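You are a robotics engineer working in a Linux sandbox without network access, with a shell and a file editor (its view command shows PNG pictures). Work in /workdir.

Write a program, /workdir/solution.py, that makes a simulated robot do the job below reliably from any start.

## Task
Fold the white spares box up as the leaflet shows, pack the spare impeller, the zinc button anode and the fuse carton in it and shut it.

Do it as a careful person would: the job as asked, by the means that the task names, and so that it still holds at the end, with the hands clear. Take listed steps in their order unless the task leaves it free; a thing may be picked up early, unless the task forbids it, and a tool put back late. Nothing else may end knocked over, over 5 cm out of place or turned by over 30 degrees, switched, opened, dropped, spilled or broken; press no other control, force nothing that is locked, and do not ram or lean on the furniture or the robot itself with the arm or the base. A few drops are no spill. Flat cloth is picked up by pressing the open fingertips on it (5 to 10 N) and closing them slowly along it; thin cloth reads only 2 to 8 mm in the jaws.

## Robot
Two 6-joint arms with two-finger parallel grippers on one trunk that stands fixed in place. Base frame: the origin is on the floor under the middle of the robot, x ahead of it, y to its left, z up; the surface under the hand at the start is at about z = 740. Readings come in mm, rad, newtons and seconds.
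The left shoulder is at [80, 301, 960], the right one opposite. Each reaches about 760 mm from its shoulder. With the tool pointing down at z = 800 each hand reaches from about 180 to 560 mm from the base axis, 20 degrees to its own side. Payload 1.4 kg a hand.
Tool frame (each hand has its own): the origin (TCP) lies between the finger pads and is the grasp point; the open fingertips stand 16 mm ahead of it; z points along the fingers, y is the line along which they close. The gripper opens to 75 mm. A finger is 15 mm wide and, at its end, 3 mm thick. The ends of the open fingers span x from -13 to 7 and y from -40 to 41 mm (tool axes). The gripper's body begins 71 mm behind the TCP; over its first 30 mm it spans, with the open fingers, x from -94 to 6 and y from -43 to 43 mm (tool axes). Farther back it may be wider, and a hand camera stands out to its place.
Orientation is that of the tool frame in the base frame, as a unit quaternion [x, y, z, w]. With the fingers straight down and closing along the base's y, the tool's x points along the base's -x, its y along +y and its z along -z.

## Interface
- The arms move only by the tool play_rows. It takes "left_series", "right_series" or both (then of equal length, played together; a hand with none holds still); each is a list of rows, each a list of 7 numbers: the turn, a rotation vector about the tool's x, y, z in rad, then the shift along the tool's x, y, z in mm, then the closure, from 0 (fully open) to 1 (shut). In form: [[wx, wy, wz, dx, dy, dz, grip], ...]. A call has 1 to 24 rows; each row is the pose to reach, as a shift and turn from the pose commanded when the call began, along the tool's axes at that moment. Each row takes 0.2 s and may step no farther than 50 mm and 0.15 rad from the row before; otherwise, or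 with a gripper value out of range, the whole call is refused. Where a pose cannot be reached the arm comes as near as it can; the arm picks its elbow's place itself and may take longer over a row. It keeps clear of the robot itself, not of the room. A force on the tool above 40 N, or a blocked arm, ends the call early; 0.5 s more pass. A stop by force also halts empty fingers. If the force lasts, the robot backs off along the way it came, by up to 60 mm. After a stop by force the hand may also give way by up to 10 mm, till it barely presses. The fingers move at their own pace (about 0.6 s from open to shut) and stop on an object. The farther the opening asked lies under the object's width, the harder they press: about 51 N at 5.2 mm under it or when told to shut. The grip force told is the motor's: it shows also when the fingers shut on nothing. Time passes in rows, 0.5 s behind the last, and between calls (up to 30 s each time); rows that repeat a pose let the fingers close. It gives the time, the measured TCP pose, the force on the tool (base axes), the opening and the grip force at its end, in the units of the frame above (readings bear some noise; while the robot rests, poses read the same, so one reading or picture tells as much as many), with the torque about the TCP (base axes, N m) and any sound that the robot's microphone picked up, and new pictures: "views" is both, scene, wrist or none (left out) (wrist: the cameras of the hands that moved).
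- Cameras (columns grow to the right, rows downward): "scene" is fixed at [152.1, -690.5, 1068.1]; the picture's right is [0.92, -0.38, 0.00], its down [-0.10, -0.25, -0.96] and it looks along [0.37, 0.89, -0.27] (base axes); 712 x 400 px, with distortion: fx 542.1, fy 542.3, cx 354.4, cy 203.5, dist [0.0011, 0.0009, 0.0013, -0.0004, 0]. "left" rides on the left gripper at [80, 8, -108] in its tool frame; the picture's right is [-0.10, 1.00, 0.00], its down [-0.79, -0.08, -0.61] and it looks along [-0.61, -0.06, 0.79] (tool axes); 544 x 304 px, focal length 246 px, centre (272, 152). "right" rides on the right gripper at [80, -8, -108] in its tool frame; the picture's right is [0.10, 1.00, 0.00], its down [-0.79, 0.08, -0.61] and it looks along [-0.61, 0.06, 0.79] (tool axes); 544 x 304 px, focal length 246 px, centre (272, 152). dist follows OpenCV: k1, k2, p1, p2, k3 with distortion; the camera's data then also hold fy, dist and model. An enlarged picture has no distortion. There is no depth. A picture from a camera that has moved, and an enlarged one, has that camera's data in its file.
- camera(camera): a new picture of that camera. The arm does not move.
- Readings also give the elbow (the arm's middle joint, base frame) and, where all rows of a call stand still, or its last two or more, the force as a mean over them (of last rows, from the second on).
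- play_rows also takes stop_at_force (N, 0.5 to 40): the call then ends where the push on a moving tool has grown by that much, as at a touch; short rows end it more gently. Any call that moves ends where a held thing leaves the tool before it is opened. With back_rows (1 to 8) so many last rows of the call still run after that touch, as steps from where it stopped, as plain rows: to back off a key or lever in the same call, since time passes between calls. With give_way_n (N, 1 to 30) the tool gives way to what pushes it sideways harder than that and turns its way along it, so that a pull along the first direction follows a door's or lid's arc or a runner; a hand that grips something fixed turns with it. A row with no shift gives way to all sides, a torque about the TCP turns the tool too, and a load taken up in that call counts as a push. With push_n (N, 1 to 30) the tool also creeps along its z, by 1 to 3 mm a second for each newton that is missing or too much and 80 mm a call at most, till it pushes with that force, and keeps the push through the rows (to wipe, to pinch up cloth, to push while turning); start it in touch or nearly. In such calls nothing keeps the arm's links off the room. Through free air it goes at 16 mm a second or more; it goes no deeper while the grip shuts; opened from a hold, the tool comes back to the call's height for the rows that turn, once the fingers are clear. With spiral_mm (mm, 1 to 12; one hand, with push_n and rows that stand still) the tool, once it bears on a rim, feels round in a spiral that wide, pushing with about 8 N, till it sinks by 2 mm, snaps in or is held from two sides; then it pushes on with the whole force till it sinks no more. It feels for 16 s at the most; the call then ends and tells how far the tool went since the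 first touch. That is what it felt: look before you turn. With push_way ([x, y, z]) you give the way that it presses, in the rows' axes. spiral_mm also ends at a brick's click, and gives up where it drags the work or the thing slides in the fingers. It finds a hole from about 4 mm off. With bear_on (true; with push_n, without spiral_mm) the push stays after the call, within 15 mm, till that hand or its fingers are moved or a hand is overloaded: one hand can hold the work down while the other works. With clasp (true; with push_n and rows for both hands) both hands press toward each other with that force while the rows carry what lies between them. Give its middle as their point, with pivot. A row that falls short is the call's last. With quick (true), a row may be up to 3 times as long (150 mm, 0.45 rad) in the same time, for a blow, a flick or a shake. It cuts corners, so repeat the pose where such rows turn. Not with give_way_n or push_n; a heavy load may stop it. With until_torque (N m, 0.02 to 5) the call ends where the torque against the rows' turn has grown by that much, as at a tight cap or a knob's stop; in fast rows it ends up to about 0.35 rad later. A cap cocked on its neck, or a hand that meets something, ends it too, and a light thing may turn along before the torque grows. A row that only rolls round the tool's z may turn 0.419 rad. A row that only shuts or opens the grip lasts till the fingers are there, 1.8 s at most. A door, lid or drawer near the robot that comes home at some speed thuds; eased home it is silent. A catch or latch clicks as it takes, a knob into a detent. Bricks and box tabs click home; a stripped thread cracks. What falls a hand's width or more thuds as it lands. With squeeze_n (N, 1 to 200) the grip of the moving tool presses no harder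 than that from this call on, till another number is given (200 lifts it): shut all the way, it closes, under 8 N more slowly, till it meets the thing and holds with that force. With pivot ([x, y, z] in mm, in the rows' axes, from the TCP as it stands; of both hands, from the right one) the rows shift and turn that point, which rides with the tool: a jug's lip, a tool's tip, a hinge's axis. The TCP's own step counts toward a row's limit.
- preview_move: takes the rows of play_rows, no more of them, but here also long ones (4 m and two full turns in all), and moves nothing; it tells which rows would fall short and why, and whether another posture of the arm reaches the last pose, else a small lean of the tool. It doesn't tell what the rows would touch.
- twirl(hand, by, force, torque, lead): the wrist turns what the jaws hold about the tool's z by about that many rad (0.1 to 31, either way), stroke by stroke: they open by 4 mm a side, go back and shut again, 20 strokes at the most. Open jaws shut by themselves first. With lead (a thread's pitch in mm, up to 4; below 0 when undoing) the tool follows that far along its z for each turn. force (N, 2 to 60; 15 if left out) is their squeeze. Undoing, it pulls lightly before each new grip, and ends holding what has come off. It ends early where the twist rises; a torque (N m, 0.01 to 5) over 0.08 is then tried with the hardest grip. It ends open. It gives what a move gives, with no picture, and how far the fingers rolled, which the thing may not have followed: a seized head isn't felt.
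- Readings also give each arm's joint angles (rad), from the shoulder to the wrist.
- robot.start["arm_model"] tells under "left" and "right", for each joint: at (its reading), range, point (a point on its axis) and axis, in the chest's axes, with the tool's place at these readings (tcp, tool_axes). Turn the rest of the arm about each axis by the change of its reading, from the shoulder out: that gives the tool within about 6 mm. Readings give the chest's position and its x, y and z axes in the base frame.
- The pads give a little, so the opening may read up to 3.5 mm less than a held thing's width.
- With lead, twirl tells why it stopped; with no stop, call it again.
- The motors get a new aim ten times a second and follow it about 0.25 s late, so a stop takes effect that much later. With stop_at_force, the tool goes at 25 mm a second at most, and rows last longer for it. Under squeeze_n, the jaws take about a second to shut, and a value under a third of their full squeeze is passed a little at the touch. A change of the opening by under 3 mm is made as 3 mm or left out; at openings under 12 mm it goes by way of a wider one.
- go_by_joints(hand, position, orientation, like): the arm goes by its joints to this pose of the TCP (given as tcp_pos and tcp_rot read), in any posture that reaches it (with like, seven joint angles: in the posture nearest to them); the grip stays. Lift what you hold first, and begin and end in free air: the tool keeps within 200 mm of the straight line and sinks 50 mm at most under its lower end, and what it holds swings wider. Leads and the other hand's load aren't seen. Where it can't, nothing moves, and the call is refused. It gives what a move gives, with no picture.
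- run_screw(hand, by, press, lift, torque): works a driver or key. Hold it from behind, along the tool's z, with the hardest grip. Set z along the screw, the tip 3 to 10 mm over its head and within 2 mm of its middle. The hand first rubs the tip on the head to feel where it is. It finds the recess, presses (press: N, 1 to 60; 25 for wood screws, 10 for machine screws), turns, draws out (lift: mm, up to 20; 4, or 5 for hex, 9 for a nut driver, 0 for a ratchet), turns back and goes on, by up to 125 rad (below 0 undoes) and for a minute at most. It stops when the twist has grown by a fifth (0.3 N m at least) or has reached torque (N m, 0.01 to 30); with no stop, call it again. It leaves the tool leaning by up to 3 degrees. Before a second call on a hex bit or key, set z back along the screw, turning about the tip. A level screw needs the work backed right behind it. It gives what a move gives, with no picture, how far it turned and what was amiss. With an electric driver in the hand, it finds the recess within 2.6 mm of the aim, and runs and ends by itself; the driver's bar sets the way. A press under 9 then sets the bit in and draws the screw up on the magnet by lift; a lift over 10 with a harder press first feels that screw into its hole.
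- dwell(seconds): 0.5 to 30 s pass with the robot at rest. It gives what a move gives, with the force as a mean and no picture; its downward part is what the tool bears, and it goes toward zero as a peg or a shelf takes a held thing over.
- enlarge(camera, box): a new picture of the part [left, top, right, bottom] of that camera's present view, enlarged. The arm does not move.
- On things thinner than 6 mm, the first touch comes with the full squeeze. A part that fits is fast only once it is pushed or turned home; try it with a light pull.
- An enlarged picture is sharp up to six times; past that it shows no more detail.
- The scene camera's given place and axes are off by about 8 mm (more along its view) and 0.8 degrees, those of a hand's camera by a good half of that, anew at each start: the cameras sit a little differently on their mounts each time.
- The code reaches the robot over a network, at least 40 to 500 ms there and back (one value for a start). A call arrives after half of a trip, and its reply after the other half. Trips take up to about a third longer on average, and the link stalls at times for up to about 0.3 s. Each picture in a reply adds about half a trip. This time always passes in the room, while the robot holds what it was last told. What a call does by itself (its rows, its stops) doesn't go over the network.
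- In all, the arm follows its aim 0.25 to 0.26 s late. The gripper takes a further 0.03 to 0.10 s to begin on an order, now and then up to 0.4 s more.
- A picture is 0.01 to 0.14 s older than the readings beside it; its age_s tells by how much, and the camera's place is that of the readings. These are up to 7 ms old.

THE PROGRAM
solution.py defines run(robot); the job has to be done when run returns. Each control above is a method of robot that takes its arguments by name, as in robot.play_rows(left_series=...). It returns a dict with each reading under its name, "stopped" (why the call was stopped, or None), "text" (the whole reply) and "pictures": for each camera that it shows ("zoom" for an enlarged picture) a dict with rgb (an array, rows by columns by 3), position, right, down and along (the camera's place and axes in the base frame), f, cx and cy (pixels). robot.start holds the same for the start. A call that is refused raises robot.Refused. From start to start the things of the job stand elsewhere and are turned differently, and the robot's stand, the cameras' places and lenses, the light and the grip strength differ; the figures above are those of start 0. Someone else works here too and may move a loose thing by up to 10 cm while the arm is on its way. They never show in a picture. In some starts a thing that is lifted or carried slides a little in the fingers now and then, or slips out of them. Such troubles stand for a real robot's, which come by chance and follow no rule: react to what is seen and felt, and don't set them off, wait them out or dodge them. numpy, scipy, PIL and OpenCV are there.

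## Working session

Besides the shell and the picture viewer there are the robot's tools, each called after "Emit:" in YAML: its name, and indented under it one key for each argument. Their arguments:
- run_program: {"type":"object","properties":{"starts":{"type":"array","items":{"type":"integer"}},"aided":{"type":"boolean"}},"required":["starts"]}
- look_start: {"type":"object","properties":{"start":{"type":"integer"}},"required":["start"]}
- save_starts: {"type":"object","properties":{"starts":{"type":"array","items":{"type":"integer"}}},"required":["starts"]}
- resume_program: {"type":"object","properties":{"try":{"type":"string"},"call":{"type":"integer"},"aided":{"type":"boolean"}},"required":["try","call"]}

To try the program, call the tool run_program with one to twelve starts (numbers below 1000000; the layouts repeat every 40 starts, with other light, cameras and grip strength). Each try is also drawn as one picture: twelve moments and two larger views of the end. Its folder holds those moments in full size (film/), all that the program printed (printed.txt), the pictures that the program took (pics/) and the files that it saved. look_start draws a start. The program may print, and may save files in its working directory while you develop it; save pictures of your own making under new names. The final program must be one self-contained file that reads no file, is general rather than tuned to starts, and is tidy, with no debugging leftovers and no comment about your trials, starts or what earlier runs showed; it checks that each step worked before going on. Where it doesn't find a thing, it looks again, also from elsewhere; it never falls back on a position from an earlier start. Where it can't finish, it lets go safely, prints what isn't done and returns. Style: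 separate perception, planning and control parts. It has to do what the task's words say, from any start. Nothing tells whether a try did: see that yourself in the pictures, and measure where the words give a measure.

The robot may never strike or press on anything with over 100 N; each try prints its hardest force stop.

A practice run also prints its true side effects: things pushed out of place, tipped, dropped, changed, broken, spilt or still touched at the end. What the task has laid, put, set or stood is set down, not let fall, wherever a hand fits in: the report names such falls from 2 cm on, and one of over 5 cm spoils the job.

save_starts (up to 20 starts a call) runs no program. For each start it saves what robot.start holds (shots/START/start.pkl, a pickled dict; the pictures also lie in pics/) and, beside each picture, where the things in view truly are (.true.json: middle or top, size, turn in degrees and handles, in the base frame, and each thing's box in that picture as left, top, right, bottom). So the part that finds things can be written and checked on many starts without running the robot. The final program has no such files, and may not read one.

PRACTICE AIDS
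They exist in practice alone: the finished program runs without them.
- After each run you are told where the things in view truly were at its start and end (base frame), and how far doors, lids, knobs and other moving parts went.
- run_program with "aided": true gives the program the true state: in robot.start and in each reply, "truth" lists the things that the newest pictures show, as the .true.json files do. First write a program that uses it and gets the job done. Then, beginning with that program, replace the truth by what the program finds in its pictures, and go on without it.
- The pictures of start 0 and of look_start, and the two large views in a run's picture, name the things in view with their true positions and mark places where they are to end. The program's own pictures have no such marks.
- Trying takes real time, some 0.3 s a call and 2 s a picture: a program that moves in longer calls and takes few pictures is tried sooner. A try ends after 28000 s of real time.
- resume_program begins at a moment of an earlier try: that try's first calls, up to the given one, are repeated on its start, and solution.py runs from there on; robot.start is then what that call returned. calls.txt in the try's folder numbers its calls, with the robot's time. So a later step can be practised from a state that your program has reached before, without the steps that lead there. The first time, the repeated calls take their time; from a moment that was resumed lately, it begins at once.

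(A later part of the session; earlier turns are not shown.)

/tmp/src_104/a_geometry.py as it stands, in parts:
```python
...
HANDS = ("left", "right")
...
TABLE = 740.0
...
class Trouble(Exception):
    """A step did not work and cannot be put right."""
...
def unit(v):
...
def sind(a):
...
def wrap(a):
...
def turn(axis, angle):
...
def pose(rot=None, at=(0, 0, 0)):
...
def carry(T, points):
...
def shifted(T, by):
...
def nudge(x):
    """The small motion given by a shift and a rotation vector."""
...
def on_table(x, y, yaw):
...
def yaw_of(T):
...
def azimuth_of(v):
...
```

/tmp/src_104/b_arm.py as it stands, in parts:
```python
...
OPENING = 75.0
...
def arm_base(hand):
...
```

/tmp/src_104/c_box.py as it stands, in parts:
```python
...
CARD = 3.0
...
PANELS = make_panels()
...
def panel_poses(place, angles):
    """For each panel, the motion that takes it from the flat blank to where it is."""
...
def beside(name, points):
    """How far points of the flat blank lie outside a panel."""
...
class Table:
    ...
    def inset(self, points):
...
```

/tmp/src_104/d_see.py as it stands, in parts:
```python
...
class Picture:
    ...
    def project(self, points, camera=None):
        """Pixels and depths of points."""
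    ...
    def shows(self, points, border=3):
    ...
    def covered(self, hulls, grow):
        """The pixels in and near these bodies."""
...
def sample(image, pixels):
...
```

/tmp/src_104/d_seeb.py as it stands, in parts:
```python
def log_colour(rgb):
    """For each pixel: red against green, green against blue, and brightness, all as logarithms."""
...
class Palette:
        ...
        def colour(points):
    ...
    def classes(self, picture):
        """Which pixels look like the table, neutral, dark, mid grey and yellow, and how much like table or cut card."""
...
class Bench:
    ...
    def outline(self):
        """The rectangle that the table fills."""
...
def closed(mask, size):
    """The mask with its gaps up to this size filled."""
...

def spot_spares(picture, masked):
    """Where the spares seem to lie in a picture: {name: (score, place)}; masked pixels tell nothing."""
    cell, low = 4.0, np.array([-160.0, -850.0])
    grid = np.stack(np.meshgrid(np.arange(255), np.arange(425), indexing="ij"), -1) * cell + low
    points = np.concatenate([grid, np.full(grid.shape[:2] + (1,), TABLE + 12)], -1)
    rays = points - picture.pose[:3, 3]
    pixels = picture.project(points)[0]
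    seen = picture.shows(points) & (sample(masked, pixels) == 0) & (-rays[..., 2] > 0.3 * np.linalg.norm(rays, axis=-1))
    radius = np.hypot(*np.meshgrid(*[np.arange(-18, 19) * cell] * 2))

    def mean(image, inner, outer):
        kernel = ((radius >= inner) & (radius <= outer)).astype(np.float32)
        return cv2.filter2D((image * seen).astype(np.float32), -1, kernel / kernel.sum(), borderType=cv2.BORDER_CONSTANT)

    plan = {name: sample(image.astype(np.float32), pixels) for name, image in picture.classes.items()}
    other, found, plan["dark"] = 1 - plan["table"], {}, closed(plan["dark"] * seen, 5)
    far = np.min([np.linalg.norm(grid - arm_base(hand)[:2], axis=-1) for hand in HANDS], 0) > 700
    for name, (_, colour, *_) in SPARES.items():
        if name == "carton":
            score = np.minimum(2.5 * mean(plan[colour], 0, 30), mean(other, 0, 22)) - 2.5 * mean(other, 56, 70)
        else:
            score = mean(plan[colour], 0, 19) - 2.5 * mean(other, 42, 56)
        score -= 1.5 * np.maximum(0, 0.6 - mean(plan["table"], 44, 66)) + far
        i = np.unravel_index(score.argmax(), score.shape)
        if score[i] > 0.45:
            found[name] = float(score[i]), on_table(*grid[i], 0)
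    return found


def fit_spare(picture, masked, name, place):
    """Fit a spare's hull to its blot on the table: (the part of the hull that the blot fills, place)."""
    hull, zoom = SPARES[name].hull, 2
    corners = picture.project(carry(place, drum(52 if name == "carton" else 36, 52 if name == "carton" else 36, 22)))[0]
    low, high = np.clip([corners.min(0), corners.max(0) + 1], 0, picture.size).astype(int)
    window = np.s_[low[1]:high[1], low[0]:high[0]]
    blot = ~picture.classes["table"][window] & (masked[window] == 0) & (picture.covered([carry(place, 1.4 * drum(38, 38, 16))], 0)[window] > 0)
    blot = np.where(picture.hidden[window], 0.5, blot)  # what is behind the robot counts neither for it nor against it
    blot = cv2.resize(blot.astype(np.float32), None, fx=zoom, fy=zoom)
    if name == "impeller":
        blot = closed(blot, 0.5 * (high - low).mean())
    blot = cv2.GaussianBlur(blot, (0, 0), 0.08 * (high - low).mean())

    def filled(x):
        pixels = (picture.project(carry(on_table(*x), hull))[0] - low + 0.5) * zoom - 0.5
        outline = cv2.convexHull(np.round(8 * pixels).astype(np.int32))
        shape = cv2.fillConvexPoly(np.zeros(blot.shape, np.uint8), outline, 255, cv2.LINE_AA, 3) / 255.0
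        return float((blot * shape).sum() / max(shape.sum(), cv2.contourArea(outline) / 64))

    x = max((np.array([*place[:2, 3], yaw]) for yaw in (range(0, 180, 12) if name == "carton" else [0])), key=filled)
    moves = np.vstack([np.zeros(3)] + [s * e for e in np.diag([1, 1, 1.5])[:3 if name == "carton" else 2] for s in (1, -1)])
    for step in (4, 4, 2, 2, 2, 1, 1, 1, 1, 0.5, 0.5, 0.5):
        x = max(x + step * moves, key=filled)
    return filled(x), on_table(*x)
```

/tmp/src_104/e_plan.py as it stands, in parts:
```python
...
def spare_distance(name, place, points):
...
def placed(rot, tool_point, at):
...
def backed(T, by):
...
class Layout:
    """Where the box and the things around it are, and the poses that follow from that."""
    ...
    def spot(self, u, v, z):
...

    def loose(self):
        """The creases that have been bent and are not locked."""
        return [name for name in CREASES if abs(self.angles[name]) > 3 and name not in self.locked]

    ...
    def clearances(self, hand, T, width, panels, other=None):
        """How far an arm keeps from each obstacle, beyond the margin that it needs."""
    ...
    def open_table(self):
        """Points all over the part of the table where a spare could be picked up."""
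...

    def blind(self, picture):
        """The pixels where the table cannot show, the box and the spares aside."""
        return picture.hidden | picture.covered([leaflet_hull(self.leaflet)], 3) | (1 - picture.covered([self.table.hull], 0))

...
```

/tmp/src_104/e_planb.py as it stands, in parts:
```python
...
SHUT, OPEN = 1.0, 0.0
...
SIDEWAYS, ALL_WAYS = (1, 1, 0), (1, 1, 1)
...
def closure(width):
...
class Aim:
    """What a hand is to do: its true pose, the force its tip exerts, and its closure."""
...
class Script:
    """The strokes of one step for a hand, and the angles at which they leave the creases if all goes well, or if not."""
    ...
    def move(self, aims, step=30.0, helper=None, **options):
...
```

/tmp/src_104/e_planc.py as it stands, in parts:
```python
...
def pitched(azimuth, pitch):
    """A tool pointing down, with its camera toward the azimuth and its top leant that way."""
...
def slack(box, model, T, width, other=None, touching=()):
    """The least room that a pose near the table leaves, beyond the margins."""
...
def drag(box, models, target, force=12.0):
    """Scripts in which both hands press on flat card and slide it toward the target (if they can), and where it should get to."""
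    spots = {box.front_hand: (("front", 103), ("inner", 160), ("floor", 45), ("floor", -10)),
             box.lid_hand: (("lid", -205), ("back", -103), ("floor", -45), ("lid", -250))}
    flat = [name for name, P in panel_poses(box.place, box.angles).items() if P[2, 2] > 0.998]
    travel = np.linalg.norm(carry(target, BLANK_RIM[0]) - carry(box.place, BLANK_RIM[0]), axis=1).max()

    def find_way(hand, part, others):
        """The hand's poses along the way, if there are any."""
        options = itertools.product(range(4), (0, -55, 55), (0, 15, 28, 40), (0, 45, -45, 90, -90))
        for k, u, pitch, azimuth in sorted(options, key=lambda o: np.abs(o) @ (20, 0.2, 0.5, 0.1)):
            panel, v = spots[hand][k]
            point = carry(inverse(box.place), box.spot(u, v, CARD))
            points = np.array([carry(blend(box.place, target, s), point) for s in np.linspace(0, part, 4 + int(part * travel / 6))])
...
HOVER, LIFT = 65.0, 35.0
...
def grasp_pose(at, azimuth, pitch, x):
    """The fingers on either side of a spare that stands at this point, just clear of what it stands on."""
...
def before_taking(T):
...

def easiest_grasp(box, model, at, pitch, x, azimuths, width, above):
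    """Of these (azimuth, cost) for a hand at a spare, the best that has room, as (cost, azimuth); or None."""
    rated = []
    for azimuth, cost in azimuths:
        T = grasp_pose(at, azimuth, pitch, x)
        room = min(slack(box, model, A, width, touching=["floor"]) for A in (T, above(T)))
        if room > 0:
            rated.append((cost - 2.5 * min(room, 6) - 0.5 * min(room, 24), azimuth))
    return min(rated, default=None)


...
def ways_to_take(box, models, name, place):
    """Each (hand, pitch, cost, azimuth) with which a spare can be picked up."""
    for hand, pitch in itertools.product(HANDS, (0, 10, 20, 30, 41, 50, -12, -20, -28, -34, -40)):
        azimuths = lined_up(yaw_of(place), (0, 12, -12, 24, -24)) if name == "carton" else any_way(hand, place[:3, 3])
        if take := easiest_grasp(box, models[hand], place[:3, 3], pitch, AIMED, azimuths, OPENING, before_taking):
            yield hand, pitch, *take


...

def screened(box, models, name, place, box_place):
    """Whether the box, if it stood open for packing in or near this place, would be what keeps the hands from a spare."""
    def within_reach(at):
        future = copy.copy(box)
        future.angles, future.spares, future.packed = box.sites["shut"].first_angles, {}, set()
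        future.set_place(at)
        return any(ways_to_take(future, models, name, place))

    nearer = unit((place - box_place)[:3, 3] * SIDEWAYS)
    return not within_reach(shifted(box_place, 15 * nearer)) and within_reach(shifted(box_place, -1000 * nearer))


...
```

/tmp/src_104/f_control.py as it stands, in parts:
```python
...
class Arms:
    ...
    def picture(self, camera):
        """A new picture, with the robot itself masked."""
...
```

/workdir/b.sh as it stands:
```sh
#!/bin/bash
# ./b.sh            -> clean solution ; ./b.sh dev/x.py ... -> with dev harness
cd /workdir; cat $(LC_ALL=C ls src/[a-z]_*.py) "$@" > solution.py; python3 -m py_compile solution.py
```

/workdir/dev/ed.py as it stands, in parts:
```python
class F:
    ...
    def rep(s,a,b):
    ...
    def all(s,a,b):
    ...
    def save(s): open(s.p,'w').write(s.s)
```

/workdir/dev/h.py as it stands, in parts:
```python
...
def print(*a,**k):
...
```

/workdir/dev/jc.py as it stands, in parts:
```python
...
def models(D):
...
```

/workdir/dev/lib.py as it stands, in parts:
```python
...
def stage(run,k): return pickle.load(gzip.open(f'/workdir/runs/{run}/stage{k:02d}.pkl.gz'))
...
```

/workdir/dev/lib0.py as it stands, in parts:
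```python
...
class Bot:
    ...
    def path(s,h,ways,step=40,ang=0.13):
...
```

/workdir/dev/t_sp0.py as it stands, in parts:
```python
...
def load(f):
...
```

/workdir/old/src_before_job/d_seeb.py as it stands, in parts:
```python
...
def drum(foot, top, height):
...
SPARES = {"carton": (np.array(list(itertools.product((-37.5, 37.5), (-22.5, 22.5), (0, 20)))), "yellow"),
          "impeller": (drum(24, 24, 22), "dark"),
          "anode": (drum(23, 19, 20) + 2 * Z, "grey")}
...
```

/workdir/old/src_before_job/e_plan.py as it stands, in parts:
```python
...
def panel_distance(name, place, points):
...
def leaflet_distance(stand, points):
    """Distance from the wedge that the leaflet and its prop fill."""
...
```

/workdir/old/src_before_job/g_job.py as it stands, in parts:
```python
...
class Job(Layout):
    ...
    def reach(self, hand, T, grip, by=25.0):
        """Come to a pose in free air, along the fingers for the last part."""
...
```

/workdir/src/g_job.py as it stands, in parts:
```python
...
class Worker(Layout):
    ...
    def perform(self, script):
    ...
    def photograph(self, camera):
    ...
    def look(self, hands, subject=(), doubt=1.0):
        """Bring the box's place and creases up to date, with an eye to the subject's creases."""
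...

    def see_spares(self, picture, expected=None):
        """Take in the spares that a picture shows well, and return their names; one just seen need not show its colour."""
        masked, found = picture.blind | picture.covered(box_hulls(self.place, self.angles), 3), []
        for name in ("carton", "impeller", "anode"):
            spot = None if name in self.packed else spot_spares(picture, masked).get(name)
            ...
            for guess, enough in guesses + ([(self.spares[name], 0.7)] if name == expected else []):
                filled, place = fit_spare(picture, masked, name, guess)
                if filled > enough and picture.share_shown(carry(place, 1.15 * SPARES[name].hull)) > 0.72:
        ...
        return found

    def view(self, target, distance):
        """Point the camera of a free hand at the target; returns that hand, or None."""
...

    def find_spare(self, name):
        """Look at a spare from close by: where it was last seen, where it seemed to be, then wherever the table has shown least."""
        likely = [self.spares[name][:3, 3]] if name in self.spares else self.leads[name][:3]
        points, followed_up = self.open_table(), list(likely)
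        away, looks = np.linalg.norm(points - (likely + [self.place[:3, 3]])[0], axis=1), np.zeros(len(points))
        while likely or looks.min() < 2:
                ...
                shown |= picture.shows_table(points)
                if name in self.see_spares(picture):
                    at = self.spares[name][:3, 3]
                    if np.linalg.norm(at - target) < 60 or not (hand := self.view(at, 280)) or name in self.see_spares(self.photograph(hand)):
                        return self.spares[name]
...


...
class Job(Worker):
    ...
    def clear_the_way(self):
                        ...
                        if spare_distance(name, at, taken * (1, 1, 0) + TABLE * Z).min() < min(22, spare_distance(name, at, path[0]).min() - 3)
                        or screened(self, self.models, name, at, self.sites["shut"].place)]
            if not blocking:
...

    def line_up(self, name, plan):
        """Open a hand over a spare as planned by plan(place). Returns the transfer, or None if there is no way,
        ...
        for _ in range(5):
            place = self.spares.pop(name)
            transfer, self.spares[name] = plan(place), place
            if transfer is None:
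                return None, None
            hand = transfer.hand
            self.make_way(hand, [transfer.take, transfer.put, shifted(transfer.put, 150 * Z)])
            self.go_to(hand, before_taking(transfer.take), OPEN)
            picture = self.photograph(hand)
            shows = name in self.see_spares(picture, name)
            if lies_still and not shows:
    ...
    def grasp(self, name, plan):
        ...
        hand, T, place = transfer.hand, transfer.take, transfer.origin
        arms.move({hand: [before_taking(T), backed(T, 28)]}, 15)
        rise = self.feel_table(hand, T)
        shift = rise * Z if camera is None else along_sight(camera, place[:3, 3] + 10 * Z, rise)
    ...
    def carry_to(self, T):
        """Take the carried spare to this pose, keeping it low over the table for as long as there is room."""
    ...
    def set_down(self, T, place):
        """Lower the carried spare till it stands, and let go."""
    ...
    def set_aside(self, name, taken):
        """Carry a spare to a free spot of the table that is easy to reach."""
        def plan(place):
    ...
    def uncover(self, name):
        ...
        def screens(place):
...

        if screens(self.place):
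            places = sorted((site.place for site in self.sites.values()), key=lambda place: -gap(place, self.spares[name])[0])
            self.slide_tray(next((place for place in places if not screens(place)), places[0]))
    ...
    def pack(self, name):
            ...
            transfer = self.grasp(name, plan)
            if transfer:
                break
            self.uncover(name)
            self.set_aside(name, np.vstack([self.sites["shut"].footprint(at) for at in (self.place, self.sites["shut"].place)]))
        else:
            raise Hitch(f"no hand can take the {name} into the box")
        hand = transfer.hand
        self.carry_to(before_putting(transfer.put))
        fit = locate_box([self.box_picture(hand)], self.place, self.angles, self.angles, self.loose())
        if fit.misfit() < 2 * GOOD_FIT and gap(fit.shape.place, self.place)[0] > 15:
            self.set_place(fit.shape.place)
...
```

```bash
cd /workdir && cp -r src /tmp/src_A && cat > /tmp/edB.py <<'EOF'
a=open('src/d_seeb.py').read()
i=a.index('def spot_spares(picture, masked):')
new='''class Overhead:
    """A picture laid out as a plan of what lies at some height over the table; masked pixels and flat rays tell nothing."""

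    def __init__(self, picture, masked, low, high, cell, height, steep):
        self.grid = np.stack(np.meshgrid(*map(np.arange, low, high, (cell, cell)), indexing="ij"), -1)
        points = np.concatenate([self.grid, np.full(self.grid.shape[:2] + (1,), TABLE + height)], -1)
        rays, self.pixels = points - picture.pose[:3, 3], picture.project(points)[0]
        self.seen = picture.shows(points) & (self.plan(masked) == 0) & (-rays[..., 2] > steep * np.linalg.norm(rays, axis=-1))
        self.radius = np.hypot(*np.meshgrid(*[np.arange(-18, 19) * cell] * 2))

    def plan(self, image):
        return sample(image.astype(np.float32), self.pixels)

    def mean(self, plan, inner, outer):
        """The mean over a ring around each cell."""
        kernel = ((self.radius >= inner) & (self.radius <= outer)).astype(np.float32)
        return cv2.filter2D((plan * self.seen).astype(np.float32), -1, kernel / kernel.sum(), borderType=cv2.BORDER_CONSTANT)

    def best(self, score):
        i = np.unravel_index(score.argmax(), score.shape)
        return float(score[i]), on_table(*self.grid[i], 0)


def spot_spares(picture, masked):
    """Where the spares seem to lie on the bare table: {name: (score, place)}."""
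    view = Overhead(picture, masked, (-160, -850), (860, 850), 4.0, 12, 0.3)
    plan, mean = {name: view.plan(image) for name, image in picture.classes.items()}, view.mean
    other, found, plan["dark"] = 1 - plan["table"], {}, closed(plan["dark"] * view.seen, 5)
    far = np.min([np.linalg.norm(view.grid - arm_base(hand)[:2], axis=-1) for hand in HANDS], 0) > 750
    for name, (_, colour, *_) in SPARES.items():
        if name == "carton":
            score = np.minimum(2.5 * mean(plan[colour], 0, 30), mean(other, 0, 22)) - 2.5 * mean(other, 56, 70)
        else:
            score = mean(plan[colour], 0, 19) - 2.5 * mean(other, 42, 56)
        found[name] = view.best(score - 1.5 * np.maximum(0, 0.6 - mean(plan["table"], 44, 66)) - far)
    return {name: spot for name, spot in found.items() if spot[0] > 0.45}


def spot_on_card(picture, masked, name, cards):
    """Where a spare lies on or beside these flat panels, by the looks of its top; or None."""
    def off_card(points):
        return np.min([beside(panel, (points - P[:2, 3]) @ P[:2, :2]) for panel, P in cards.items()], 0)

    corners = np.vstack([carry(P, [(*corner, 0) for corner in PANELS[panel][3]]) for panel, P in cards.items()])[:, :2]
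    view = Overhead(picture, masked, corners.min(0) - 60, corners.max(0) + 60, 1.5, CARD + 20, 0.7)
    (red, yellow, level), mean, classes = np.moveaxis(view.plan(log_colour(picture.rgb)), -1, 0), view.mean, picture.classes
    printed = (classes["yellow"] | classes["dark"]) & (masked == 0)
    if name == "carton":  # yellow with a black band
        score = np.minimum(2 * mean(view.plan(classes["yellow"]), 0, 27), mean(view.plan(printed), 0, 22)) - 0.2
    elif name == "impeller":  # a brass hub in a black body
        score = (mean(red + yellow, 5, 8) - mean(red + yellow, 11, 16)) * mean(view.plan(classes["dark"]), 11, 16) ** 2
    else:  # a smooth grey disc with a bore and a sharp rim
        body, slope = mean(level, 11, 17), np.minimum(np.hypot(*np.gradient(level)), 0.05)
        flaws = 2 * np.sqrt(np.abs(mean(level ** 2, 11, 17) - body ** 2)) + mean(1 - view.plan(classes["neutral"]), 0, 17)
        score = np.minimum(body - mean(level, 0, 2), 0.4) + 10 * (mean(slope, 18, 24) - mean(slope, 12, 16)) - flaws
    score, place = view.best(score * (mean(1, 0, 20) > 0.95) * (off_card(view.grid) < 30))
    if score < 0.36:
        return None
    place = shifted(place, CARD * Z * (off_card(place[:2, 3]) < 0))
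    return fit_spare(picture, printed, name, place)[1] if name == "carton" else place


def fit_spare(picture, blot, name, place):
    """Fit a spare's hull to the pixels that may be its own: (the part of the hull that they fill, place)."""
    hull, zoom, lift = SPARES[name].hull, 2, (place[2, 3] - TABLE) * Z
    corners = picture.project(carry(place, drum(52 if name == "carton" else 36, 52 if name == "carton" else 36, 22)))[0]
    low, high = np.clip([corners.min(0), corners.max(0) + 1], 0, picture.size).astype(int)
    window = np.s_[low[1]:high[1], low[0]:high[0]]
    blot = blot[window] & (picture.covered([carry(place, 1.4 * drum(38, 38, 16))], 0)[window] > 0)
'''
j=a.index('    blot = np.where(picture.hidden[window]')
a=a[:i]+new+a[j:]
a=a.replace("picture.project(carry(on_table(*x), hull))[0]","picture.project(carry(on_table(*x), hull) + lift)[0]").replace("    return filled(x), on_table(*x)\n","    return filled(x), shifted(on_table(*x), lift)\n")
open('src/d_seeb.py','w').write(a)
import sys; sys.path.insert(0,'dev')
from ed import F
F('src/g_job.py').rep("fit_spare(picture, masked, name, guess)",'fit_spare(picture, ~picture.classes["table"] & (masked == 0), name, guess)').save()
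F('src/e_plan.py').rep('''    def loose(self):''','''    def flat(self):
        """The poses of the panels that lie on the table."""
        return {name: P for name, P in panel_poses(self.place, self.angles).items() if P[2, 2] > 0.998 and P[2, 3] < TABLE + 20}

    def loose(self):''').save()
EOF
python3 /tmp/edB.py && cat > /tmp/oc.py <<'EOF'
import sys; sys.path.insert(0,'/workdir/dev')
from lib import *
import lib
S=[]; _b=Overhead.best
def best(s,score):
    r=_b(s,score); S.append((r[0],s)); return r
Overhead.best=best
D=pickle.load(open('/tmp/oncard2.pkl','rb')); R={n:([],[]) for n in SPARES}
for o in D:
    p=o['pic']; p.classes=o['pal'].classes(p); L=Layout(o['place']); L.angles=o['angles']
    for n in R:
        others=[carry(on_table(*v[0][:2],v[1]),SPARES[m].hull) for m,v in o['true'].items() if m!=n]
        at=spot_on_card(p,p.hidden|p.covered(others,3),n,L.flat()); s,v=S[-1]
        if n in o['true']:
            if not (v.mean(1,0,20)>0.95)[np.linalg.norm(v.grid-o['true'][n][0][:2],axis=-1)<4].all(): continue
            e=99 if at is None else np.linalg.norm(at[:2,3]-o['true'][n][0][:2])
            R[n][0].append((round(s,2),round(float(e),1),o['run'],o['call'],0 if at is None or n!='carton' else round(abs(wrap(2*(yaw_of(at)-o['true'][n][1]))/2))))
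        else: R[n][1].append((round(s,2),o['run'],o['call']))
for n,(hit,miss) in R.items():
    print(n,'present',len(hit),'scores',np.percentile([h[0] for h in hit],[0,10,25,50,100]),'err',np.percentile([h[1] for h in hit],[50,90,100]),'yaw',np.percentile([h[4] for h in hit],[50,90,100]),'absent',np.percentile([h[0] for h in miss],[50,90,97,100]))
    print('   ',sorted(hit)[:3],'\n   ',sorted(miss)[-3:])
EOF
python3 /tmp/oc.py
```

```text
impeller present 40 scores [0.59 0.69 0.74 0.82 0.93] err [1.6  3.16 5.6 ] yaw [0. 0. 0.] absent [0.   0.03 0.07 0.14]
    [(0.59, 5.6, '106_start474', 576, 0), (0.61, 4.8, '106_start469', 114, 0), (0.65, 2.4, '106_start452', 501, 0)] 
    [(0.09, '103_start429', 392), (0.14, '103_start422', 424), (0.14, '103_start424', 388)]
anode present 34 scores [0.46 0.5  0.53 0.58 0.66] err [2.05 4.27 5.7 ] yaw [0. 0. 0.] absent [0.09 0.16 0.2  0.28]
    [(0.46, 1.6, '098_start293', 486, 0), (0.46, 4.3, '103_start424', 500, 0), (0.48, 1.5, '098_start308', 501, 0)] 
    [(0.23, '103_start409', 76), (0.26, '103_start417', 76), (0.28, '106_start469', 114)]
carton present 14 scores [0.6  0.63 0.66 0.69 0.8 ] err [ 3.55  8.13 19.  ] yaw [ 5.5  8.7 24. ] absent [ 0. -0.  0.  0.]
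    [(0.6, 2.4, '103_start434', 475, 6), (0.62, 3.3, '103_start416', 513, 9), (0.64, 1.2, '098_start312', 479, 5)] 
    [(-0.0, '106_start474', 582), (-0.0, '106_start474', 590), (-0.0, '106_start474', 620)]
```

```bash
cd /workdir && sed -i 's/for hand in HANDS\], 0) > 750/for hand in HANDS], 0) > 740/' src/d_seeb.py && sed -i 's/printed = (classes\["yellow"\] | classes\["dark"\]) & (masked == 0)/printed = ~classes["grey"] \& ~classes["table"] \& (masked == 0)/' src/d_seeb.py && grep -n "printed =" src/d_seeb.py && python3 /tmp/oc.py | grep -A2 ^carton && cat > /tmp/v.py <<'EOF'
import sys; sys.path.insert(0,'/workdir/dev')
from lib import *
D=pickle.load(open('/tmp/oncard2.pkl','rb')); ims=[]
for o in D:
    if 'carton' not in o['true']: continue
    p=o['pic']; p.classes=o['pal'].classes(p); L=Layout(o['place']); L.angles=o['angles']
    others=[carry(on_table(*v[0][:2],v[1]),SPARES[m].hull) for m,v in o['true'].items() if m!='carton']
    at=spot_on_card(p,p.hidden|p.covered(others,3),'carton',L.flat())
    if at is None: continue
    v=o['true']['carton']; im=p.rgb.copy(); m=~p.classes['grey']&~p.classes['table']; im[m]=im[m]//2+(100,0,0)
    cv2.polylines(im,[p.outline(carry(at,SPARES['carton'].hull))],True,(0,255,0)); cv2.polylines(im,[p.outline(carry(on_table(*v[0][:2],v[1]),SPARES['carton'].hull+3*Z))],True,(0,0,255))
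    u=np.clip(p.project(at[:3,3])[0].astype(int),70,p.size-70); ims.append(cv2.resize(im[u[1]-70:u[1]+70,u[0]-70:u[0]+70],None,fx=1.5,fy=1.5))
ims+=[ims[0]*0]*18
cv2.imwrite('tmp.png',np.vstack([np.hstack(ims[i:i+6]) for i in range(0,18,6)])[:,:,::-1])
EOF
python3 /tmp/v.py
```

```text
168:    printed = ~classes["grey"] & ~classes["table"] & (masked == 0)
carton present 14 scores [0.65 0.67 0.69 0.69 0.8 ] err [3.5  5.39 8.3 ] yaw [ 5.   8.7 23. ] absent [ 0. -0.  0.  0.]
    [(0.65, 2.7, '103_start416', 513, 4), (0.66, 1.9, '098_start312', 479, 5), (0.68, 8.3, '103_start407', 485, 1)] 
    [(-0.0, '106_start474', 582), (-0.0, '106_start474', 590), (-0.0, '106_start474', 620)]
```

View /workdir/tmp.png

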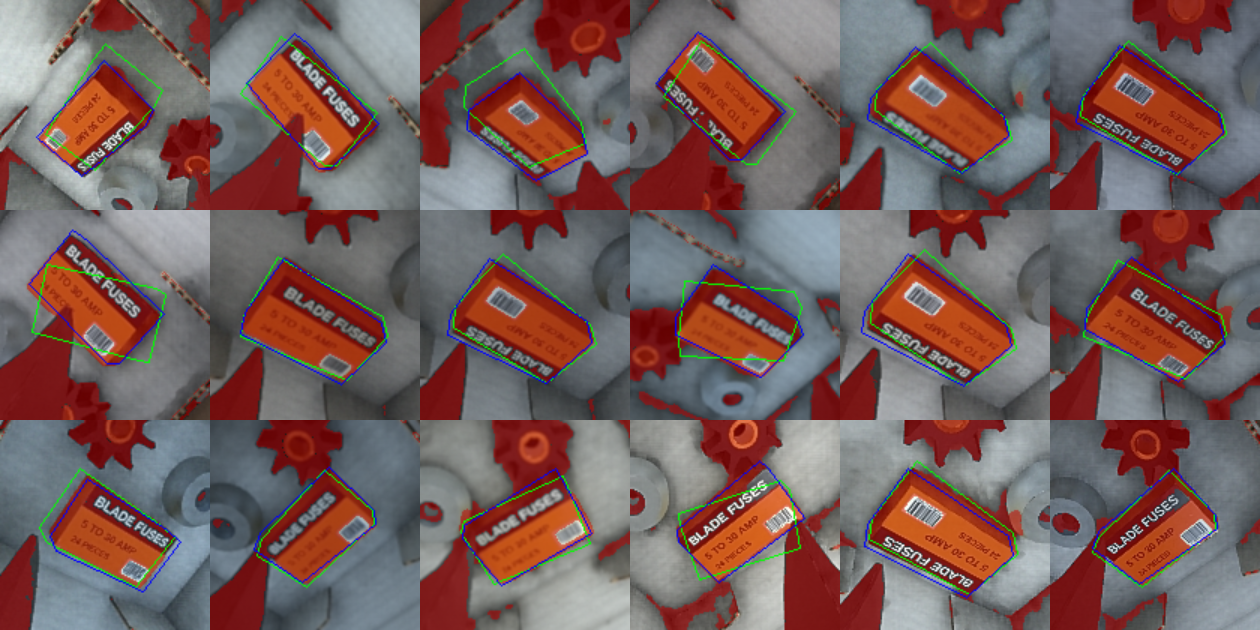

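```bash
cd /workdir && cat > /tmp/edB2.py <<'EOF'
import sys; sys.path.insert(0,'dev')
from ed import F
F('src/d_seeb.py').rep('''    printed = ~classes["grey"] & ~classes["table"] & (masked == 0)
''','''    printed = closed(~classes["grey"] & ~classes["table"] & (masked == 0), 13) > 0
''').save()
F('src/e_planc.py').rep('''    flat = [name for name, P in panel_poses(box.place, box.angles).items() if P[2, 2] > 0.998]
    travel''','''    flat = box.flat()
    travel''').rep('''def easiest_grasp(''','''def on_card(place):
    return place[2, 3] > TABLE + 1


def opening_for(name, place):
    """How far the jaws open to take a spare; in the box there is little room."""
    return SPARES[name].width + 15 if on_card(place) else OPENING


def easiest_grasp(''').rep('''    rated = []
    for azimuth, cost in azimuths:
        T = grasp_pose(at, azimuth, pitch, x)
        room = min(slack(box, model, A, width, touching=["floor"]) for A in (T, above(T)))
''','''    rated, under = [], box.flat() if at[2] > TABLE + 1 else ()
    for azimuth, cost in azimuths:
        T = grasp_pose(at, azimuth, pitch, x)
        room = min(slack(box, model, A, width, touching=under) for A in (T, above(T)))
''').rep('''AIMED, azimuths, OPENING, before_taking):''','''AIMED, azimuths, opening_for(name, place), before_taking):''').rep('''def screened(''','''def nudge(box, models, name, place, force=5.0):
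    """A script in which shut fingertips press on a spare that the jaws cannot take and slide it to where they can,
    and the place that it gets to; or None."""
    spare, flat = SPARES[name], box.flat()

    def room_around(points):
        return np.min([box.table.inset(points), leaflet_distance(box.leaflet, points),
                       *(spare_distance(other, at, points) for other, at in box.spares.items()),
                       *(panel_distance(panel, P, points) for panel, P in panel_poses(box.place, box.angles).items() if panel not in flat)], 0)

    def has_room(hand, T):
        return slack(box, models[hand], T, 0, touching=flat) > 0 and box.clearances(hand, T, 0, {})["table"] > -5

    middle, ends_in_reach = place[:3, 3] + spare.hull[:, 2].max() * Z, []
    for distance, azimuth in itertools.product((30, 75), range(0, 360, 30)):
        shift = distance * turn(Z, azimuth)[:, 0]
        room = room_around(np.linspace(middle, middle + shift, 12))
        if room.min() > min(room[0], spare.radius) - 1 and (ways := list(ways_to_take(box, models, name, shifted(place, shift)))):
            ends_in_reach.append((min(cost + 0.5 * abs(pitch) for _, pitch, cost, _ in ways), len(ends_in_reach), shift))
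    for (*_, shift), pitch, roll, hand in itertools.product(sorted(ends_in_reach), (0, 20, 40, 55, 65), (0, 90, -90, 180), HANDS):
        rot = pitched(azimuth_of(arm_base(hand) - middle), pitch) @ turn(Z, roll)
        T = placed(rot, (0, 0, 16), middle - 10 * sind(pitch) * unit(rot[:, 2] * SIDEWAYS + 1e-3 * Z))
        if all(has_room(hand, shifted(T, s * shift + up * Z)) for s in (0, 0.5, 1) for up in (0, 25)):
            script, end = Script(hand), shifted(T, shift)
            script.reach(shifted(T, 25 * Z), SHUT, 0)
            script.move([T, Aim(T, -force * Z), Aim(end, force * (0.35 * unit(shift) - Z)), Aim(end, -force * Z), end, shifted(end, 25 * Z)], 6)
            return script, shifted(place, shift)
    return None


def screened(''').save()
F('src/e_plan.py').rep('''    def blind(self''','''    def open_card(self):
        """Points all over the flat card."""
        points = carry(self.place, [(x, y, CARD) for x in (-90, -45, 0, 45, 90) for y in range(-160, 281, 40)])
        return points[np.min([panel_distance(name, P, points) for name, P in self.flat().items()], 0) < 3]

    def blind(self''').save()
F('src/g_job.py').rep('''    def see_spares(self, picture, expected=None):
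        """Take in the spares that a picture shows well, and return their names; one just seen need not show its colour."""
''','''    def see_spares(self, picture, expected=None):
        """Take in the spares that a picture shows well on the table, and return their names; one just seen need not show its colour."""
''').rep('''    def view(self, target''','''    def sees(self, picture, name, just_seen=False):
        """Whether a picture shows this spare well, on the table or on the card; its place is taken in."""
        if name in self.see_spares(picture, name if just_seen else None):
            return True
        others = [carry(at, SPARES[other].hull) for other, at in self.spares.items() if other != name]
        place = spot_on_card(picture, picture.hidden | picture.covered(others, 3), name, self.flat())
        if place is not None:
            self.spares[name] = place
        return place is not None

    def view(self, target''').rep('''                if name in self.see_spares(picture):
''','''                if self.sees(picture, name):
''').rep('''or name in self.see_spares(self.photograph(hand)):''','''or self.sees(self.photograph(hand), name):''').rep('''shows = name in self.see_spares(picture, name)''','''shows = self.sees(picture, name, True)''').rep('''        points, followed_up = self.open_table(), list(likely)
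''','''        points, followed_up = np.vstack([self.open_table(), self.open_card()]), list(likely)
''').rep('''then wherever the table has shown least."""''','''then wherever the views have shown least."""''').rep('''                        or screened(self, self.models, name, at, self.sites["shut"].place)]''','''                        or on_card(at) or screened(self, self.models, name, at, self.sites["shut"].place)]''').rep('''        arms.move({hand: [before_taking(T), backed(T, 28)]}, 15)
''','''        arms.move({hand: [Aim(before_taking(T), grip=closure(opening_for(name, place))), before_taking(T), backed(T, 28)]}, 15)
''').rep('''        """Carry a spare to a free spot of the table that is easy to reach."""''','''        """Carry a spare to a free spot of the table that is easy to reach, or else slide it to where it can be taken."""''').rep('''        if transfer is None:
            raise Trouble(f"the {name} is out of reach")
        self.carry_to(shifted(transfer.put, LIFT * Z))
        self.set_down(transfer.put, transfer.place)
''','''        if transfer:
            self.carry_to(shifted(transfer.put, LIFT * Z))
            self.set_down(transfer.put, transfer.place)
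        elif way := self.plan_without(name, lambda place: nudge(self, self.models, name, place)):
            self.perform(way[0])
            self.spares[name] = way[1]
            self.look([way[0].hand])
        else:
            raise Trouble(f"the {name} is out of reach")
''').rep('''        if screens(self.place):
''','''        if not on_card(self.spares[name]) and screens(self.place):
''').rep('''            place = self.spares.pop(name)
            transfer, self.spares[name] = plan(place), place
            if transfer is None:
                return None, None
''','''            place, transfer = self.spares[name], self.plan_without(name, plan)
            if transfer is None:
                return None, None
''').rep('''    def line_up(self''','''    def plan_without(self, name, plan):
        """What plan(place) gives for a spare, which is no obstacle meanwhile."""
        place = self.spares.pop(name)
        result, self.spares[name] = plan(place), place
        return result

    def line_up(self''').save()
EOF
python3 /tmp/edB2.py && python3 /tmp/oc.py | grep -A2 ^carton && cat > /tmp/n.py <<'EOF'
import sys; sys.path.insert(0,'/workdir/dev')
from lib import *
import time
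def t(j,name,place):
    j.spares.pop(name,None); t0=time.time(); w=nudge(j,j.models,name,place)
    print(name,place[:2,3],'takeable',any(ways_to_take(j,j.models,name,place)),w and (w[0].hand,(w[1]-place)[:2,3],round(np.degrees(np.arccos(-w[0].strokes[0].ways[w[0].hand][0].T[2,2])))),round(time.time()-t0))
j,c,_=stage('106_start463',16)
for x in (770,790,800): t(j,'anode',on_table(x,254,0))
j,c,_=stage('106_start474',16)
for u,v in ((70,44),(70,29),(70,-46),(-70,-46),(10,44)): t(j,'anode',pose(np.eye(3),j.spot(u,v,CARD)))
EOF
python3 /tmp/n.py
```

```text
carton present 14 scores [0.71 0.8  0.8  0.8  0.8 ] err [3.05 5.23 6.8 ] yaw [3. 6. 7.] absent [ 0. -0.  0.  0.]
    [(0.71, 3.1, '103_start434', 475, 4), (0.8, 0.9, '098_start310', 460, 0), (0.8, 1.7, '103_start417', 475, 5)] 
    [(-0.0, '106_start474', 582), (-0.0, '106_start474', 590), (-0.0, '106_start474', 620)]
anode [770. 254.] takeable False ('left', array([-75.,   0.]), 55) 1
anode [790. 254.] takeable False ('left', array([-64.95,  37.5 ]), 55) 1
anode [800. 254.] takeable False ('left', array([-64.95,  37.5 ]), 65) 1
anode [466.69 156.35] takeable False ('left', array([-37.5 , -64.95]), 0) 2
anode [468.39 141.44] takeable True ('left', array([-37.5 , -64.95]), 0) 2
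anode [476.85  66.92] takeable False ('left', array([-64.95,  37.5 ]), 0) 3
anode [337.74  51.13] takeable True ('left', array([64.95, 37.5 ]), 0) 3
anode [407.08 149.58] takeable False ('left', array([30.,  0.]), 0) 2
```

```bash
cd /workdir && for s in 474 452 469; do grep -A3 "INJECTED" runs/106_start$s/log.txt | tail -4 | cut -c1-150; done; cat > dev/r.py <<'EOF'
TRIES=6
RESUME=[('106_start474',16)]
def MID(j):
    j.spares['anode']=on_table(457,162,0); j.look(HANDS)
EOF
./b.sh dev/h.py dev/r.py
```

```text
  PRINT A try failed, as INJECTED anode at [457.6 162.3] uvz [61.7 50.9 89.1]
  look 545 l1 (402,104,-173.8) mis 0.88 d0.9  [2s] err(1.2,-0.1,-0.0) 
  spares 547 l
  spares 549 l
  PRINT A try failed, as INJECTED anode at [453.7 172.3] uvz [ 45.9  47.2 115.7]
  look 489 l1 (415,128,-171.7) mis 0.76 d0.8  [2s] err(-0.2,0.3,-0.1) 
  spares 491 l
  spares 493 l
  PRINT A try failed, as INJECTED impeller at [ 364.3 -273.9] uvz [ 92.5 -29.8  52.1]
  look 106 l1 (287,-215,-54.8) mis 0.79 d0.8  [1s] err(-0.5,0.1,0.2) 
  spares 110 r
  spares 112 r
```

Emit:
resume_program:
  try: "106_start474"
  call: 545
  aided: true

```text
start 474: the program crashed; ended at 1617 s after 2 calls; force stops 0; side effects: spares anode was dropped, not set down; zinc button anode was let fall 7 cm into its place; picture: runs/107_start474/film.png
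truly, at the start (base frame, mm): white spares box middle [480.0, 103.0, 741.0], turned 157.0 degrees; spare impeller middle [503.0, 462.0, 751.0], turned -174.0 degrees; white spares box inside top [480.0, 101.0, 743.0], turned 157.0 degrees; zinc button anode middle [541.0, 367.0, 750.0], turned -130.0 degrees; fuse carton middle [597.0, -127.0, 750.0], turned 11.0 degrees; white spares box right lid wing middle [298.0, -43.0, 741.0], turned to 0.0 degrees (shut 90.0, open 0.0); white spares box right back ear middle [327.0, 55.0, 741.0], turned to 0.0 degrees (shut 90.0, open 0.0); white spares box lid middle [403.0, -83.0, 741.0], turned to 0.0 degrees (shut 90.0, open 0.0); white spares box back wall middle [441.0, 7.0, 741.0], turned to -0.0 degrees (shut 90.0, open 0.0); white spares box lid flap middle [367.0, -169.0, 741.0], turned to 0.0 degrees (shut 90.0, open 0.0); white spares box right side middle [367.0, 150.0, 741.0], turned to 0.0 degrees (shut 90.0, open 0.0); white spares box left lid wing middle [505.0, -129.0, 741.0], turned to 0.0 degrees (shut 90.0, open 0.0); white spares box left back ear middle [554.0, -39.0, 741.0], turned to 0.0 degrees (shut 90.0, open 0.0); white spares box right front ear middle [407.0, 245.0, 741.0], turned to -0.0 degrees (shut 90.0, open 0.0); white spares box front wall middle [520.0, 198.0, 741.0], turned to -0.0 degrees (shut 90.0, open 0.0); white spares box left side middle [594.0, 55.0, 741.0], turned to 0.0 degrees (shut 90.0, open 0.0)
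truly, at the end (base frame, mm): white spares box middle [401.0, 102.0, 741.0], turned -174.0 degrees; spare impeller middle [355.0, 116.0, 754.0], turned -5.0 degrees; white spares box inside top [401.0, 100.0, 743.0], turned -174.0 degrees; zinc button anode middle [468.0, 138.0, 753.0], turned 175.0 degrees; fuse carton middle [495.0, -463.0, 750.0], turned -20.0 degrees; white spares box right side middle [305.0, 91.0, 768.0], turned to 89.1 degrees (shut 90.0, open 0.0); white spares box wall top middle [393.0, 175.0, 795.0], turned to 87.9 degrees (shut 90.0, open 0.0); white spares box right back ear middle [342.0, 20.0, 768.0], turned to 87.0 degrees (shut 90.0, open 0.0); white spares box inner wall middle [394.0, 171.0, 769.0], turned to 91.3 degrees (shut 90.0, open 0.0); white spares box front wall middle [393.0, 178.0, 768.0], turned to 89.5 degrees (shut 90.0, open 0.0); white spares box back wall middle [412.0, 2.0, 753.0], turned to 26.7 degrees (shut 90.0, open 0.0); white spares box right lid wing middle [328.0, -80.0, 825.0], turned to 88.9 degrees (shut 90.0, open 0.0); white spares box left back ear middle [476.0, 34.0, 768.0], turned to 86.7 degrees (shut 90.0, open 0.0); white spares box left side middle [498.0, 112.0, 768.0], turned to 89.1 degrees (shut 90.0, open 0.0); white spares box lid middle [420.0, -80.0, 807.0], turned to 9.0 degrees (shut 90.0, open 0.0); white spares box lid flap middle [426.0, -130.0, 870.0], turned to 72.3 degrees (shut 90.0, open 0.0)
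truly, parts that move: white spares box right lid wing turns from 90 (shut) to 0 (open) degrees: 0 at the start, 0 to 149 on the way, 88.9 at the end; white spares box right back ear turns from 90 (shut) to 0 (open) degrees: 0 at the start, -28.5 to 146.2 on the way, 87 at the end; white spares box lid turns from 90 (shut) to 0 (open) degrees: 0 at the start, -0.5 to 15.1 on the way, 9 at the end; white spares box back wall turns from 90 (shut) to 0 (open) degrees: -0 at the start, -0.6 to 40.4 on the way, 26.7 at the end; white spares box lid flap turns from 90 (shut) to 0 (open) degrees: 0 at the start, -18.1 to 121.8 on the way, 72.3 at the end; white spares box right side turns from 90 (shut) to 0 (open) degrees: 0 at the start, -0.4 to 147 on the way, 89.1 at the end; white spares box left lid wing turns from 90 (shut) to 0 (open) degrees: 0 at the start, 0 to 150.5 on the way, 89.9 at the end; white spares box left back ear turns from 90 (shut) to 0 (open) degrees: 0 at the start, -26.5 to 145.7 on the way, 86.7 at the end
Traceback (most recent call last):
  File "solution.py", line 3130, in run
    job.held,job.busy,job.seen=None,set(),False; MID(job)
                                                 ~~~^^^^^
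  File "solution.py", line 3153, in MID
    j.spares['anode']=on_table(457,162,0); j.look(HANDS)
                                           ~~~~~~^^^^^^^
  File "solution.py", line 3044, in <lambda>
    old=getattr(cls,name); setattr(cls,name,lambda self,*a,**k:f(old,self,*a,**k)); return f
                                                               ~^^^^^^^^^^^^^^^^^
  File "solution.py", line 3059, in _look
    try: old(j,hands,subject,doubt)
         ~~~^^^^^^^^^^^^^^^^^^^^^^^
  File "solution.py", line 2422, in look
    q = self.box_view(self.models[hand], arms.hands(), subject, pictures)
  File "solution.py", line 1370, in box_view
    return min(views, key=rating, default=None)
  File "solution.py", line 1368, in rating
    return np.square(doubt.left(picture)).sum()
                     ~~~~~~~~~~^^^^^^^^^
  File "solution.py", line 983, in left
    known = self.known if another is None else self.known + 100 * self.shape.knowledge(another, self.others)
                                                                  ~~~~~~~~~~~~~~~~~~~~^^^^^^^^^^^^^^^^^^^^^^
  File "solution.py", line 966, in knowledge
    moved = [picture.project(other.middles)[0] for other in others] + [nudged(picture, x).project(self.middles)[0] for x in np.diag(CAMERA_DOUBT)]
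                                                                       ~~~~~~^^^^^^^^^^^^
  File "solution.py", line 908, in nudged
    picture.pose = picture.pose @ nudge(x)
                                  ~~~~~^^^
TypeError: nudge() missing 3 required positional arguments: 'models', 'name', and 'place'
```

```bash
cd /workdir; cut -c1-190 $(ls -d runs/107*)/log.txt | head -50
```

```text
resumed /workdir/runs/106_start474/stage16.pkl.gz
```

```bash
cd /workdir && sed -i 's/def nudge(box, models, name, place, force=5.0)/def slide_spare(box, models, name, place, force=5.0)/' src/e_planc.py && sed -i 's/lambda place: nudge(self, self.models, name, place)/lambda place: slide_spare(self, self.models, name, place)/' src/g_job.py && cat > dev/dups.py <<'EOF'
import ast,glob,collections
t=ast.parse(''.join(open(f).read() for f in sorted(glob.glob('/workdir/src/[a-z]_*.py'))))
def names(body):
    for n in body:
        if isinstance(n,(ast.FunctionDef,ast.ClassDef)): yield n.name
        elif isinstance(n,ast.Assign):
            for x in n.targets:
                yield from (y.id for y in ast.walk(x) if isinstance(y,ast.Name))
print('dups',[k for k,c in collections.Counter(names(t.body)).items() if c>1])
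cl={n.name:list(names(n.body)) for n in t.body if isinstance(n,ast.ClassDef)}
print('dups in Job',[k for k,c in collections.Counter(cl['Job']+cl['Worker']+cl['Layout']).items() if c>1 and k!='__init__'])
used={n.id for n in ast.walk(t) if isinstance(n,ast.Name) and isinstance(n.ctx,ast.Load)}|{n.attr for n in ast.walk(t) if isinstance(n,ast.Attribute)}
print('unused',[k for k in list(names(t.body))+sum(cl.values(),[]) if k not in used and not k.startswith('__')])
EOF
python3 dev/dups.py; grep -n "\.flat\b" src/*.py; ./b.sh dev/h.py dev/r.py
```

```text
dups []
dups in Job []
unused ['run']
src/e_plan.py:255:        return points[np.min([panel_distance(name, P, points) for name, P in self.flat().items()], 0) < 3]
src/e_planc.py:136:    flat = box.flat()
src/e_planc.py:208:    rated, under = [], box.flat() if at[2] > TABLE + 1 else ()
src/e_planc.py:247:    spare, flat = SPARES[name], box.flat()
src/g_job.py:159:        place = spot_on_card(picture, picture.hidden | picture.covered(others, 3), name, self.flat())
```

Emit:
resume_program:
  try: "106_start474"
  call: 545
  aided: true

```text
start 474: the program ran to its end; ended at 1941 s after 112 calls; force stops 0; side effects: none; picture: runs/108_start474/film.png
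truly, at the start (base frame, mm): white spares box middle [480.0, 103.0, 741.0], turned 157.0 degrees; spare impeller middle [503.0, 462.0, 751.0], turned -174.0 degrees; white spares box inside top [480.0, 101.0, 743.0], turned 157.0 degrees; zinc button anode middle [541.0, 367.0, 750.0], turned -130.0 degrees; fuse carton middle [597.0, -127.0, 750.0], turned 11.0 degrees; white spares box right lid wing middle [298.0, -43.0, 741.0], turned to 0.0 degrees (shut 90.0, open 0.0); white spares box right back ear middle [327.0, 55.0, 741.0], turned to 0.0 degrees (shut 90.0, open 0.0); white spares box lid middle [403.0, -83.0, 741.0], turned to 0.0 degrees (shut 90.0, open 0.0); white spares box back wall middle [441.0, 7.0, 741.0], turned to -0.0 degrees (shut 90.0, open 0.0); white spares box lid flap middle [367.0, -169.0, 741.0], turned to 0.0 degrees (shut 90.0, open 0.0); white spares box right side middle [367.0, 150.0, 741.0], turned to 0.0 degrees (shut 90.0, open 0.0); white spares box left lid wing middle [505.0, -129.0, 741.0], turned to 0.0 degrees (shut 90.0, open 0.0); white spares box left back ear middle [554.0, -39.0, 741.0], turned to 0.0 degrees (shut 90.0, open 0.0); white spares box right front ear middle [407.0, 245.0, 741.0], turned to -0.0 degrees (shut 90.0, open 0.0); white spares box front wall middle [520.0, 198.0, 741.0], turned to -0.0 degrees (shut 90.0, open 0.0); white spares box left side middle [594.0, 55.0, 741.0], turned to 0.0 degrees (shut 90.0, open 0.0)
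truly, at the end (base frame, mm): white spares box middle [400.0, 104.0, 741.0], turned -174.0 degrees; white spares box right front ear middle [326.0, 170.0, 768.0], turned to 89.6 degrees (shut 90.0, open 0.0); white spares box wall top middle [393.0, 177.0, 795.0], turned to 87.8 degrees (shut 90.0, open 0.0); white spares box front wall middle [393.0, 180.0, 768.0], turned to 89.5 degrees (shut 90.0, open 0.0)
truly, parts that move: white spares box right lid wing turns from 90 (shut) to 0 (open) degrees: 0 at the start, 0 to 88.9 on the way, 88.8 at the end; white spares box right back ear turns from 90 (shut) to 0 (open) degrees: 0 at the start, 0 to 90 on the way, 89.4 at the end; white spares box lid turns from 90 (shut) to 0 (open) degrees: 0 at the start, 0 to 91.4 on the way, 91.4 at the end; white spares box back wall turns from 90 (shut) to 0 (open) degrees: -0 at the start, -0 to 90.5 on the way, 87.5 at the end; white spares box lid flap turns from 90 (shut) to 0 (open) degrees: 0 at the start, 0 to 106.4 on the way, 88.2 at the end; white spares box right side turns from 90 (shut) to 0 (open) degrees: 0 at the start, 0 to 89.4 on the way, 89.4 at the end; white spares box left lid wing turns from 90 (shut) to 0 (open) degrees: 0 at the start, 0 to 89.9 on the way, 89.6 at the end; white spares box left back ear turns from 90 (shut) to 0 (open) degrees: 0 at the start, 0 to 90 on the way, 89.4 at the end
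ALL DONE 636
```

```bash
cd /workdir; cut -c1-190 $(ls -d runs/108*)/log.txt | head -50
```

```text
resumed /workdir/runs/106_start474/stage16.pkl.gz
  look 529 l1 (402,102,-173.8) mis 0.84 d0.8  [1s] err(0.7,1.1,-0.1) 
  sites tray (386,40,174.0)=24 | lid (384,-92,170.8)=22 | wing+ (456,160,180.0)=24 | wing- (442,160,168.0)=24 | flap (442,120,-174.0)=24 | shut (400,100,-174.0)=24
STAGE 17 pack the anode call 529 clock 1619 22:56:07
  spares 531 l
  grasp anode 531 None
  spares 533 l
  grasp anode 533 None
  script slide_spare 533-539 w0.0
  look 541 l1 (402,103,-173.6) mis 0.84 d0.8  [1s] err(0.5,-0.0,0.2) 
  spares 543 l
  spares 547 l
   felt table 549 [-2.6  3.9 -2.4] [ 0.1 -0.1 -3.6]
  grasp anode 551 ('left', '(435,92,176.4)', 10, '->', '(439,132,96.4)', 47.1)
  glance 556 mis 2.34 [1.1 0.3]
  look 561 l1 (402,102,-174.2) mis 0.84 d0.8  [1s] err(0.8,1.2,-0.3) 
  saved 17 561
STAGE 18 pack the carton call 561 clock 1706 22:56:57
  spares 563 r carton(499,-463,159.8) err[ 1.  -2.1]
  spares 569 r carton(500,-462,158.2) err[ 2.  -1.1]
   felt table 571 [-2.2  0.6 -1.7] [ 1.1 -0.7 -6. ]
  grasp carton 573 ('right', '(496,-460,158.2)', 20, '->', '(404,71,-174.2)', 44.8)
  glance 580 mis 1.32 [1.8 0.8]
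  look 584 r1 (404,106,-173.8) mis 1.13 d0.8  [2s] err(-0.9,-2.5,0.1) 
  saved 18 584
STAGE 19 shut the box call 584 clock 1759 22:57:25
  look 588 r2 (403,104,-173.8) mis 1.08 d0.6 b=24 lid=11 flap=73 [6s] err(0.1,-0.6,0.1) b:24/26 lid:11/9 flap:73/72 bE+:83/87 w-:86/90
  script stop_in_front 588-592 w0.0
  script crease_lid 592-602 w0.0
  script straddle_lid 602-609 w74.9
  script leave_stop 609-610 w0.0
  script tuck_flap 610-625 w0.0
  script onto_lid 625-626 w0.0
  look 636 l1 (403,106,-174.3) mis 1.06 d0.8 lid=90 [3s] err(-0.6,-0.6,-0.0) lid:90/91 flap:95/88 bE+:83/89 w-:86/90
  saved 19 636
  PRINT ALL DONE 636
ALL DONE f=90 top=90 in=90 b=89 lid=90 flap=95 s+=90 fE+=90 bE+=83 w+=89 s-=90 fE-=90 bE-=85 w-=86 TRUE f=90 top=88 in=91 b=88 lid=91 flap=88 s+=89 fE+=90 bE+=89 w+=89 s-=89 fE-=90 bE-=87 w-
```

```bash
cd /workdir && cat > dev/r.py <<'EOF'
TRIES=6
RESUME=[('106_start463',16)]
def MID(j):
    j.spares['anode']=on_table(770,254,0)
EOF
./b.sh dev/h.py dev/r.py
```

```text
(no output)
```

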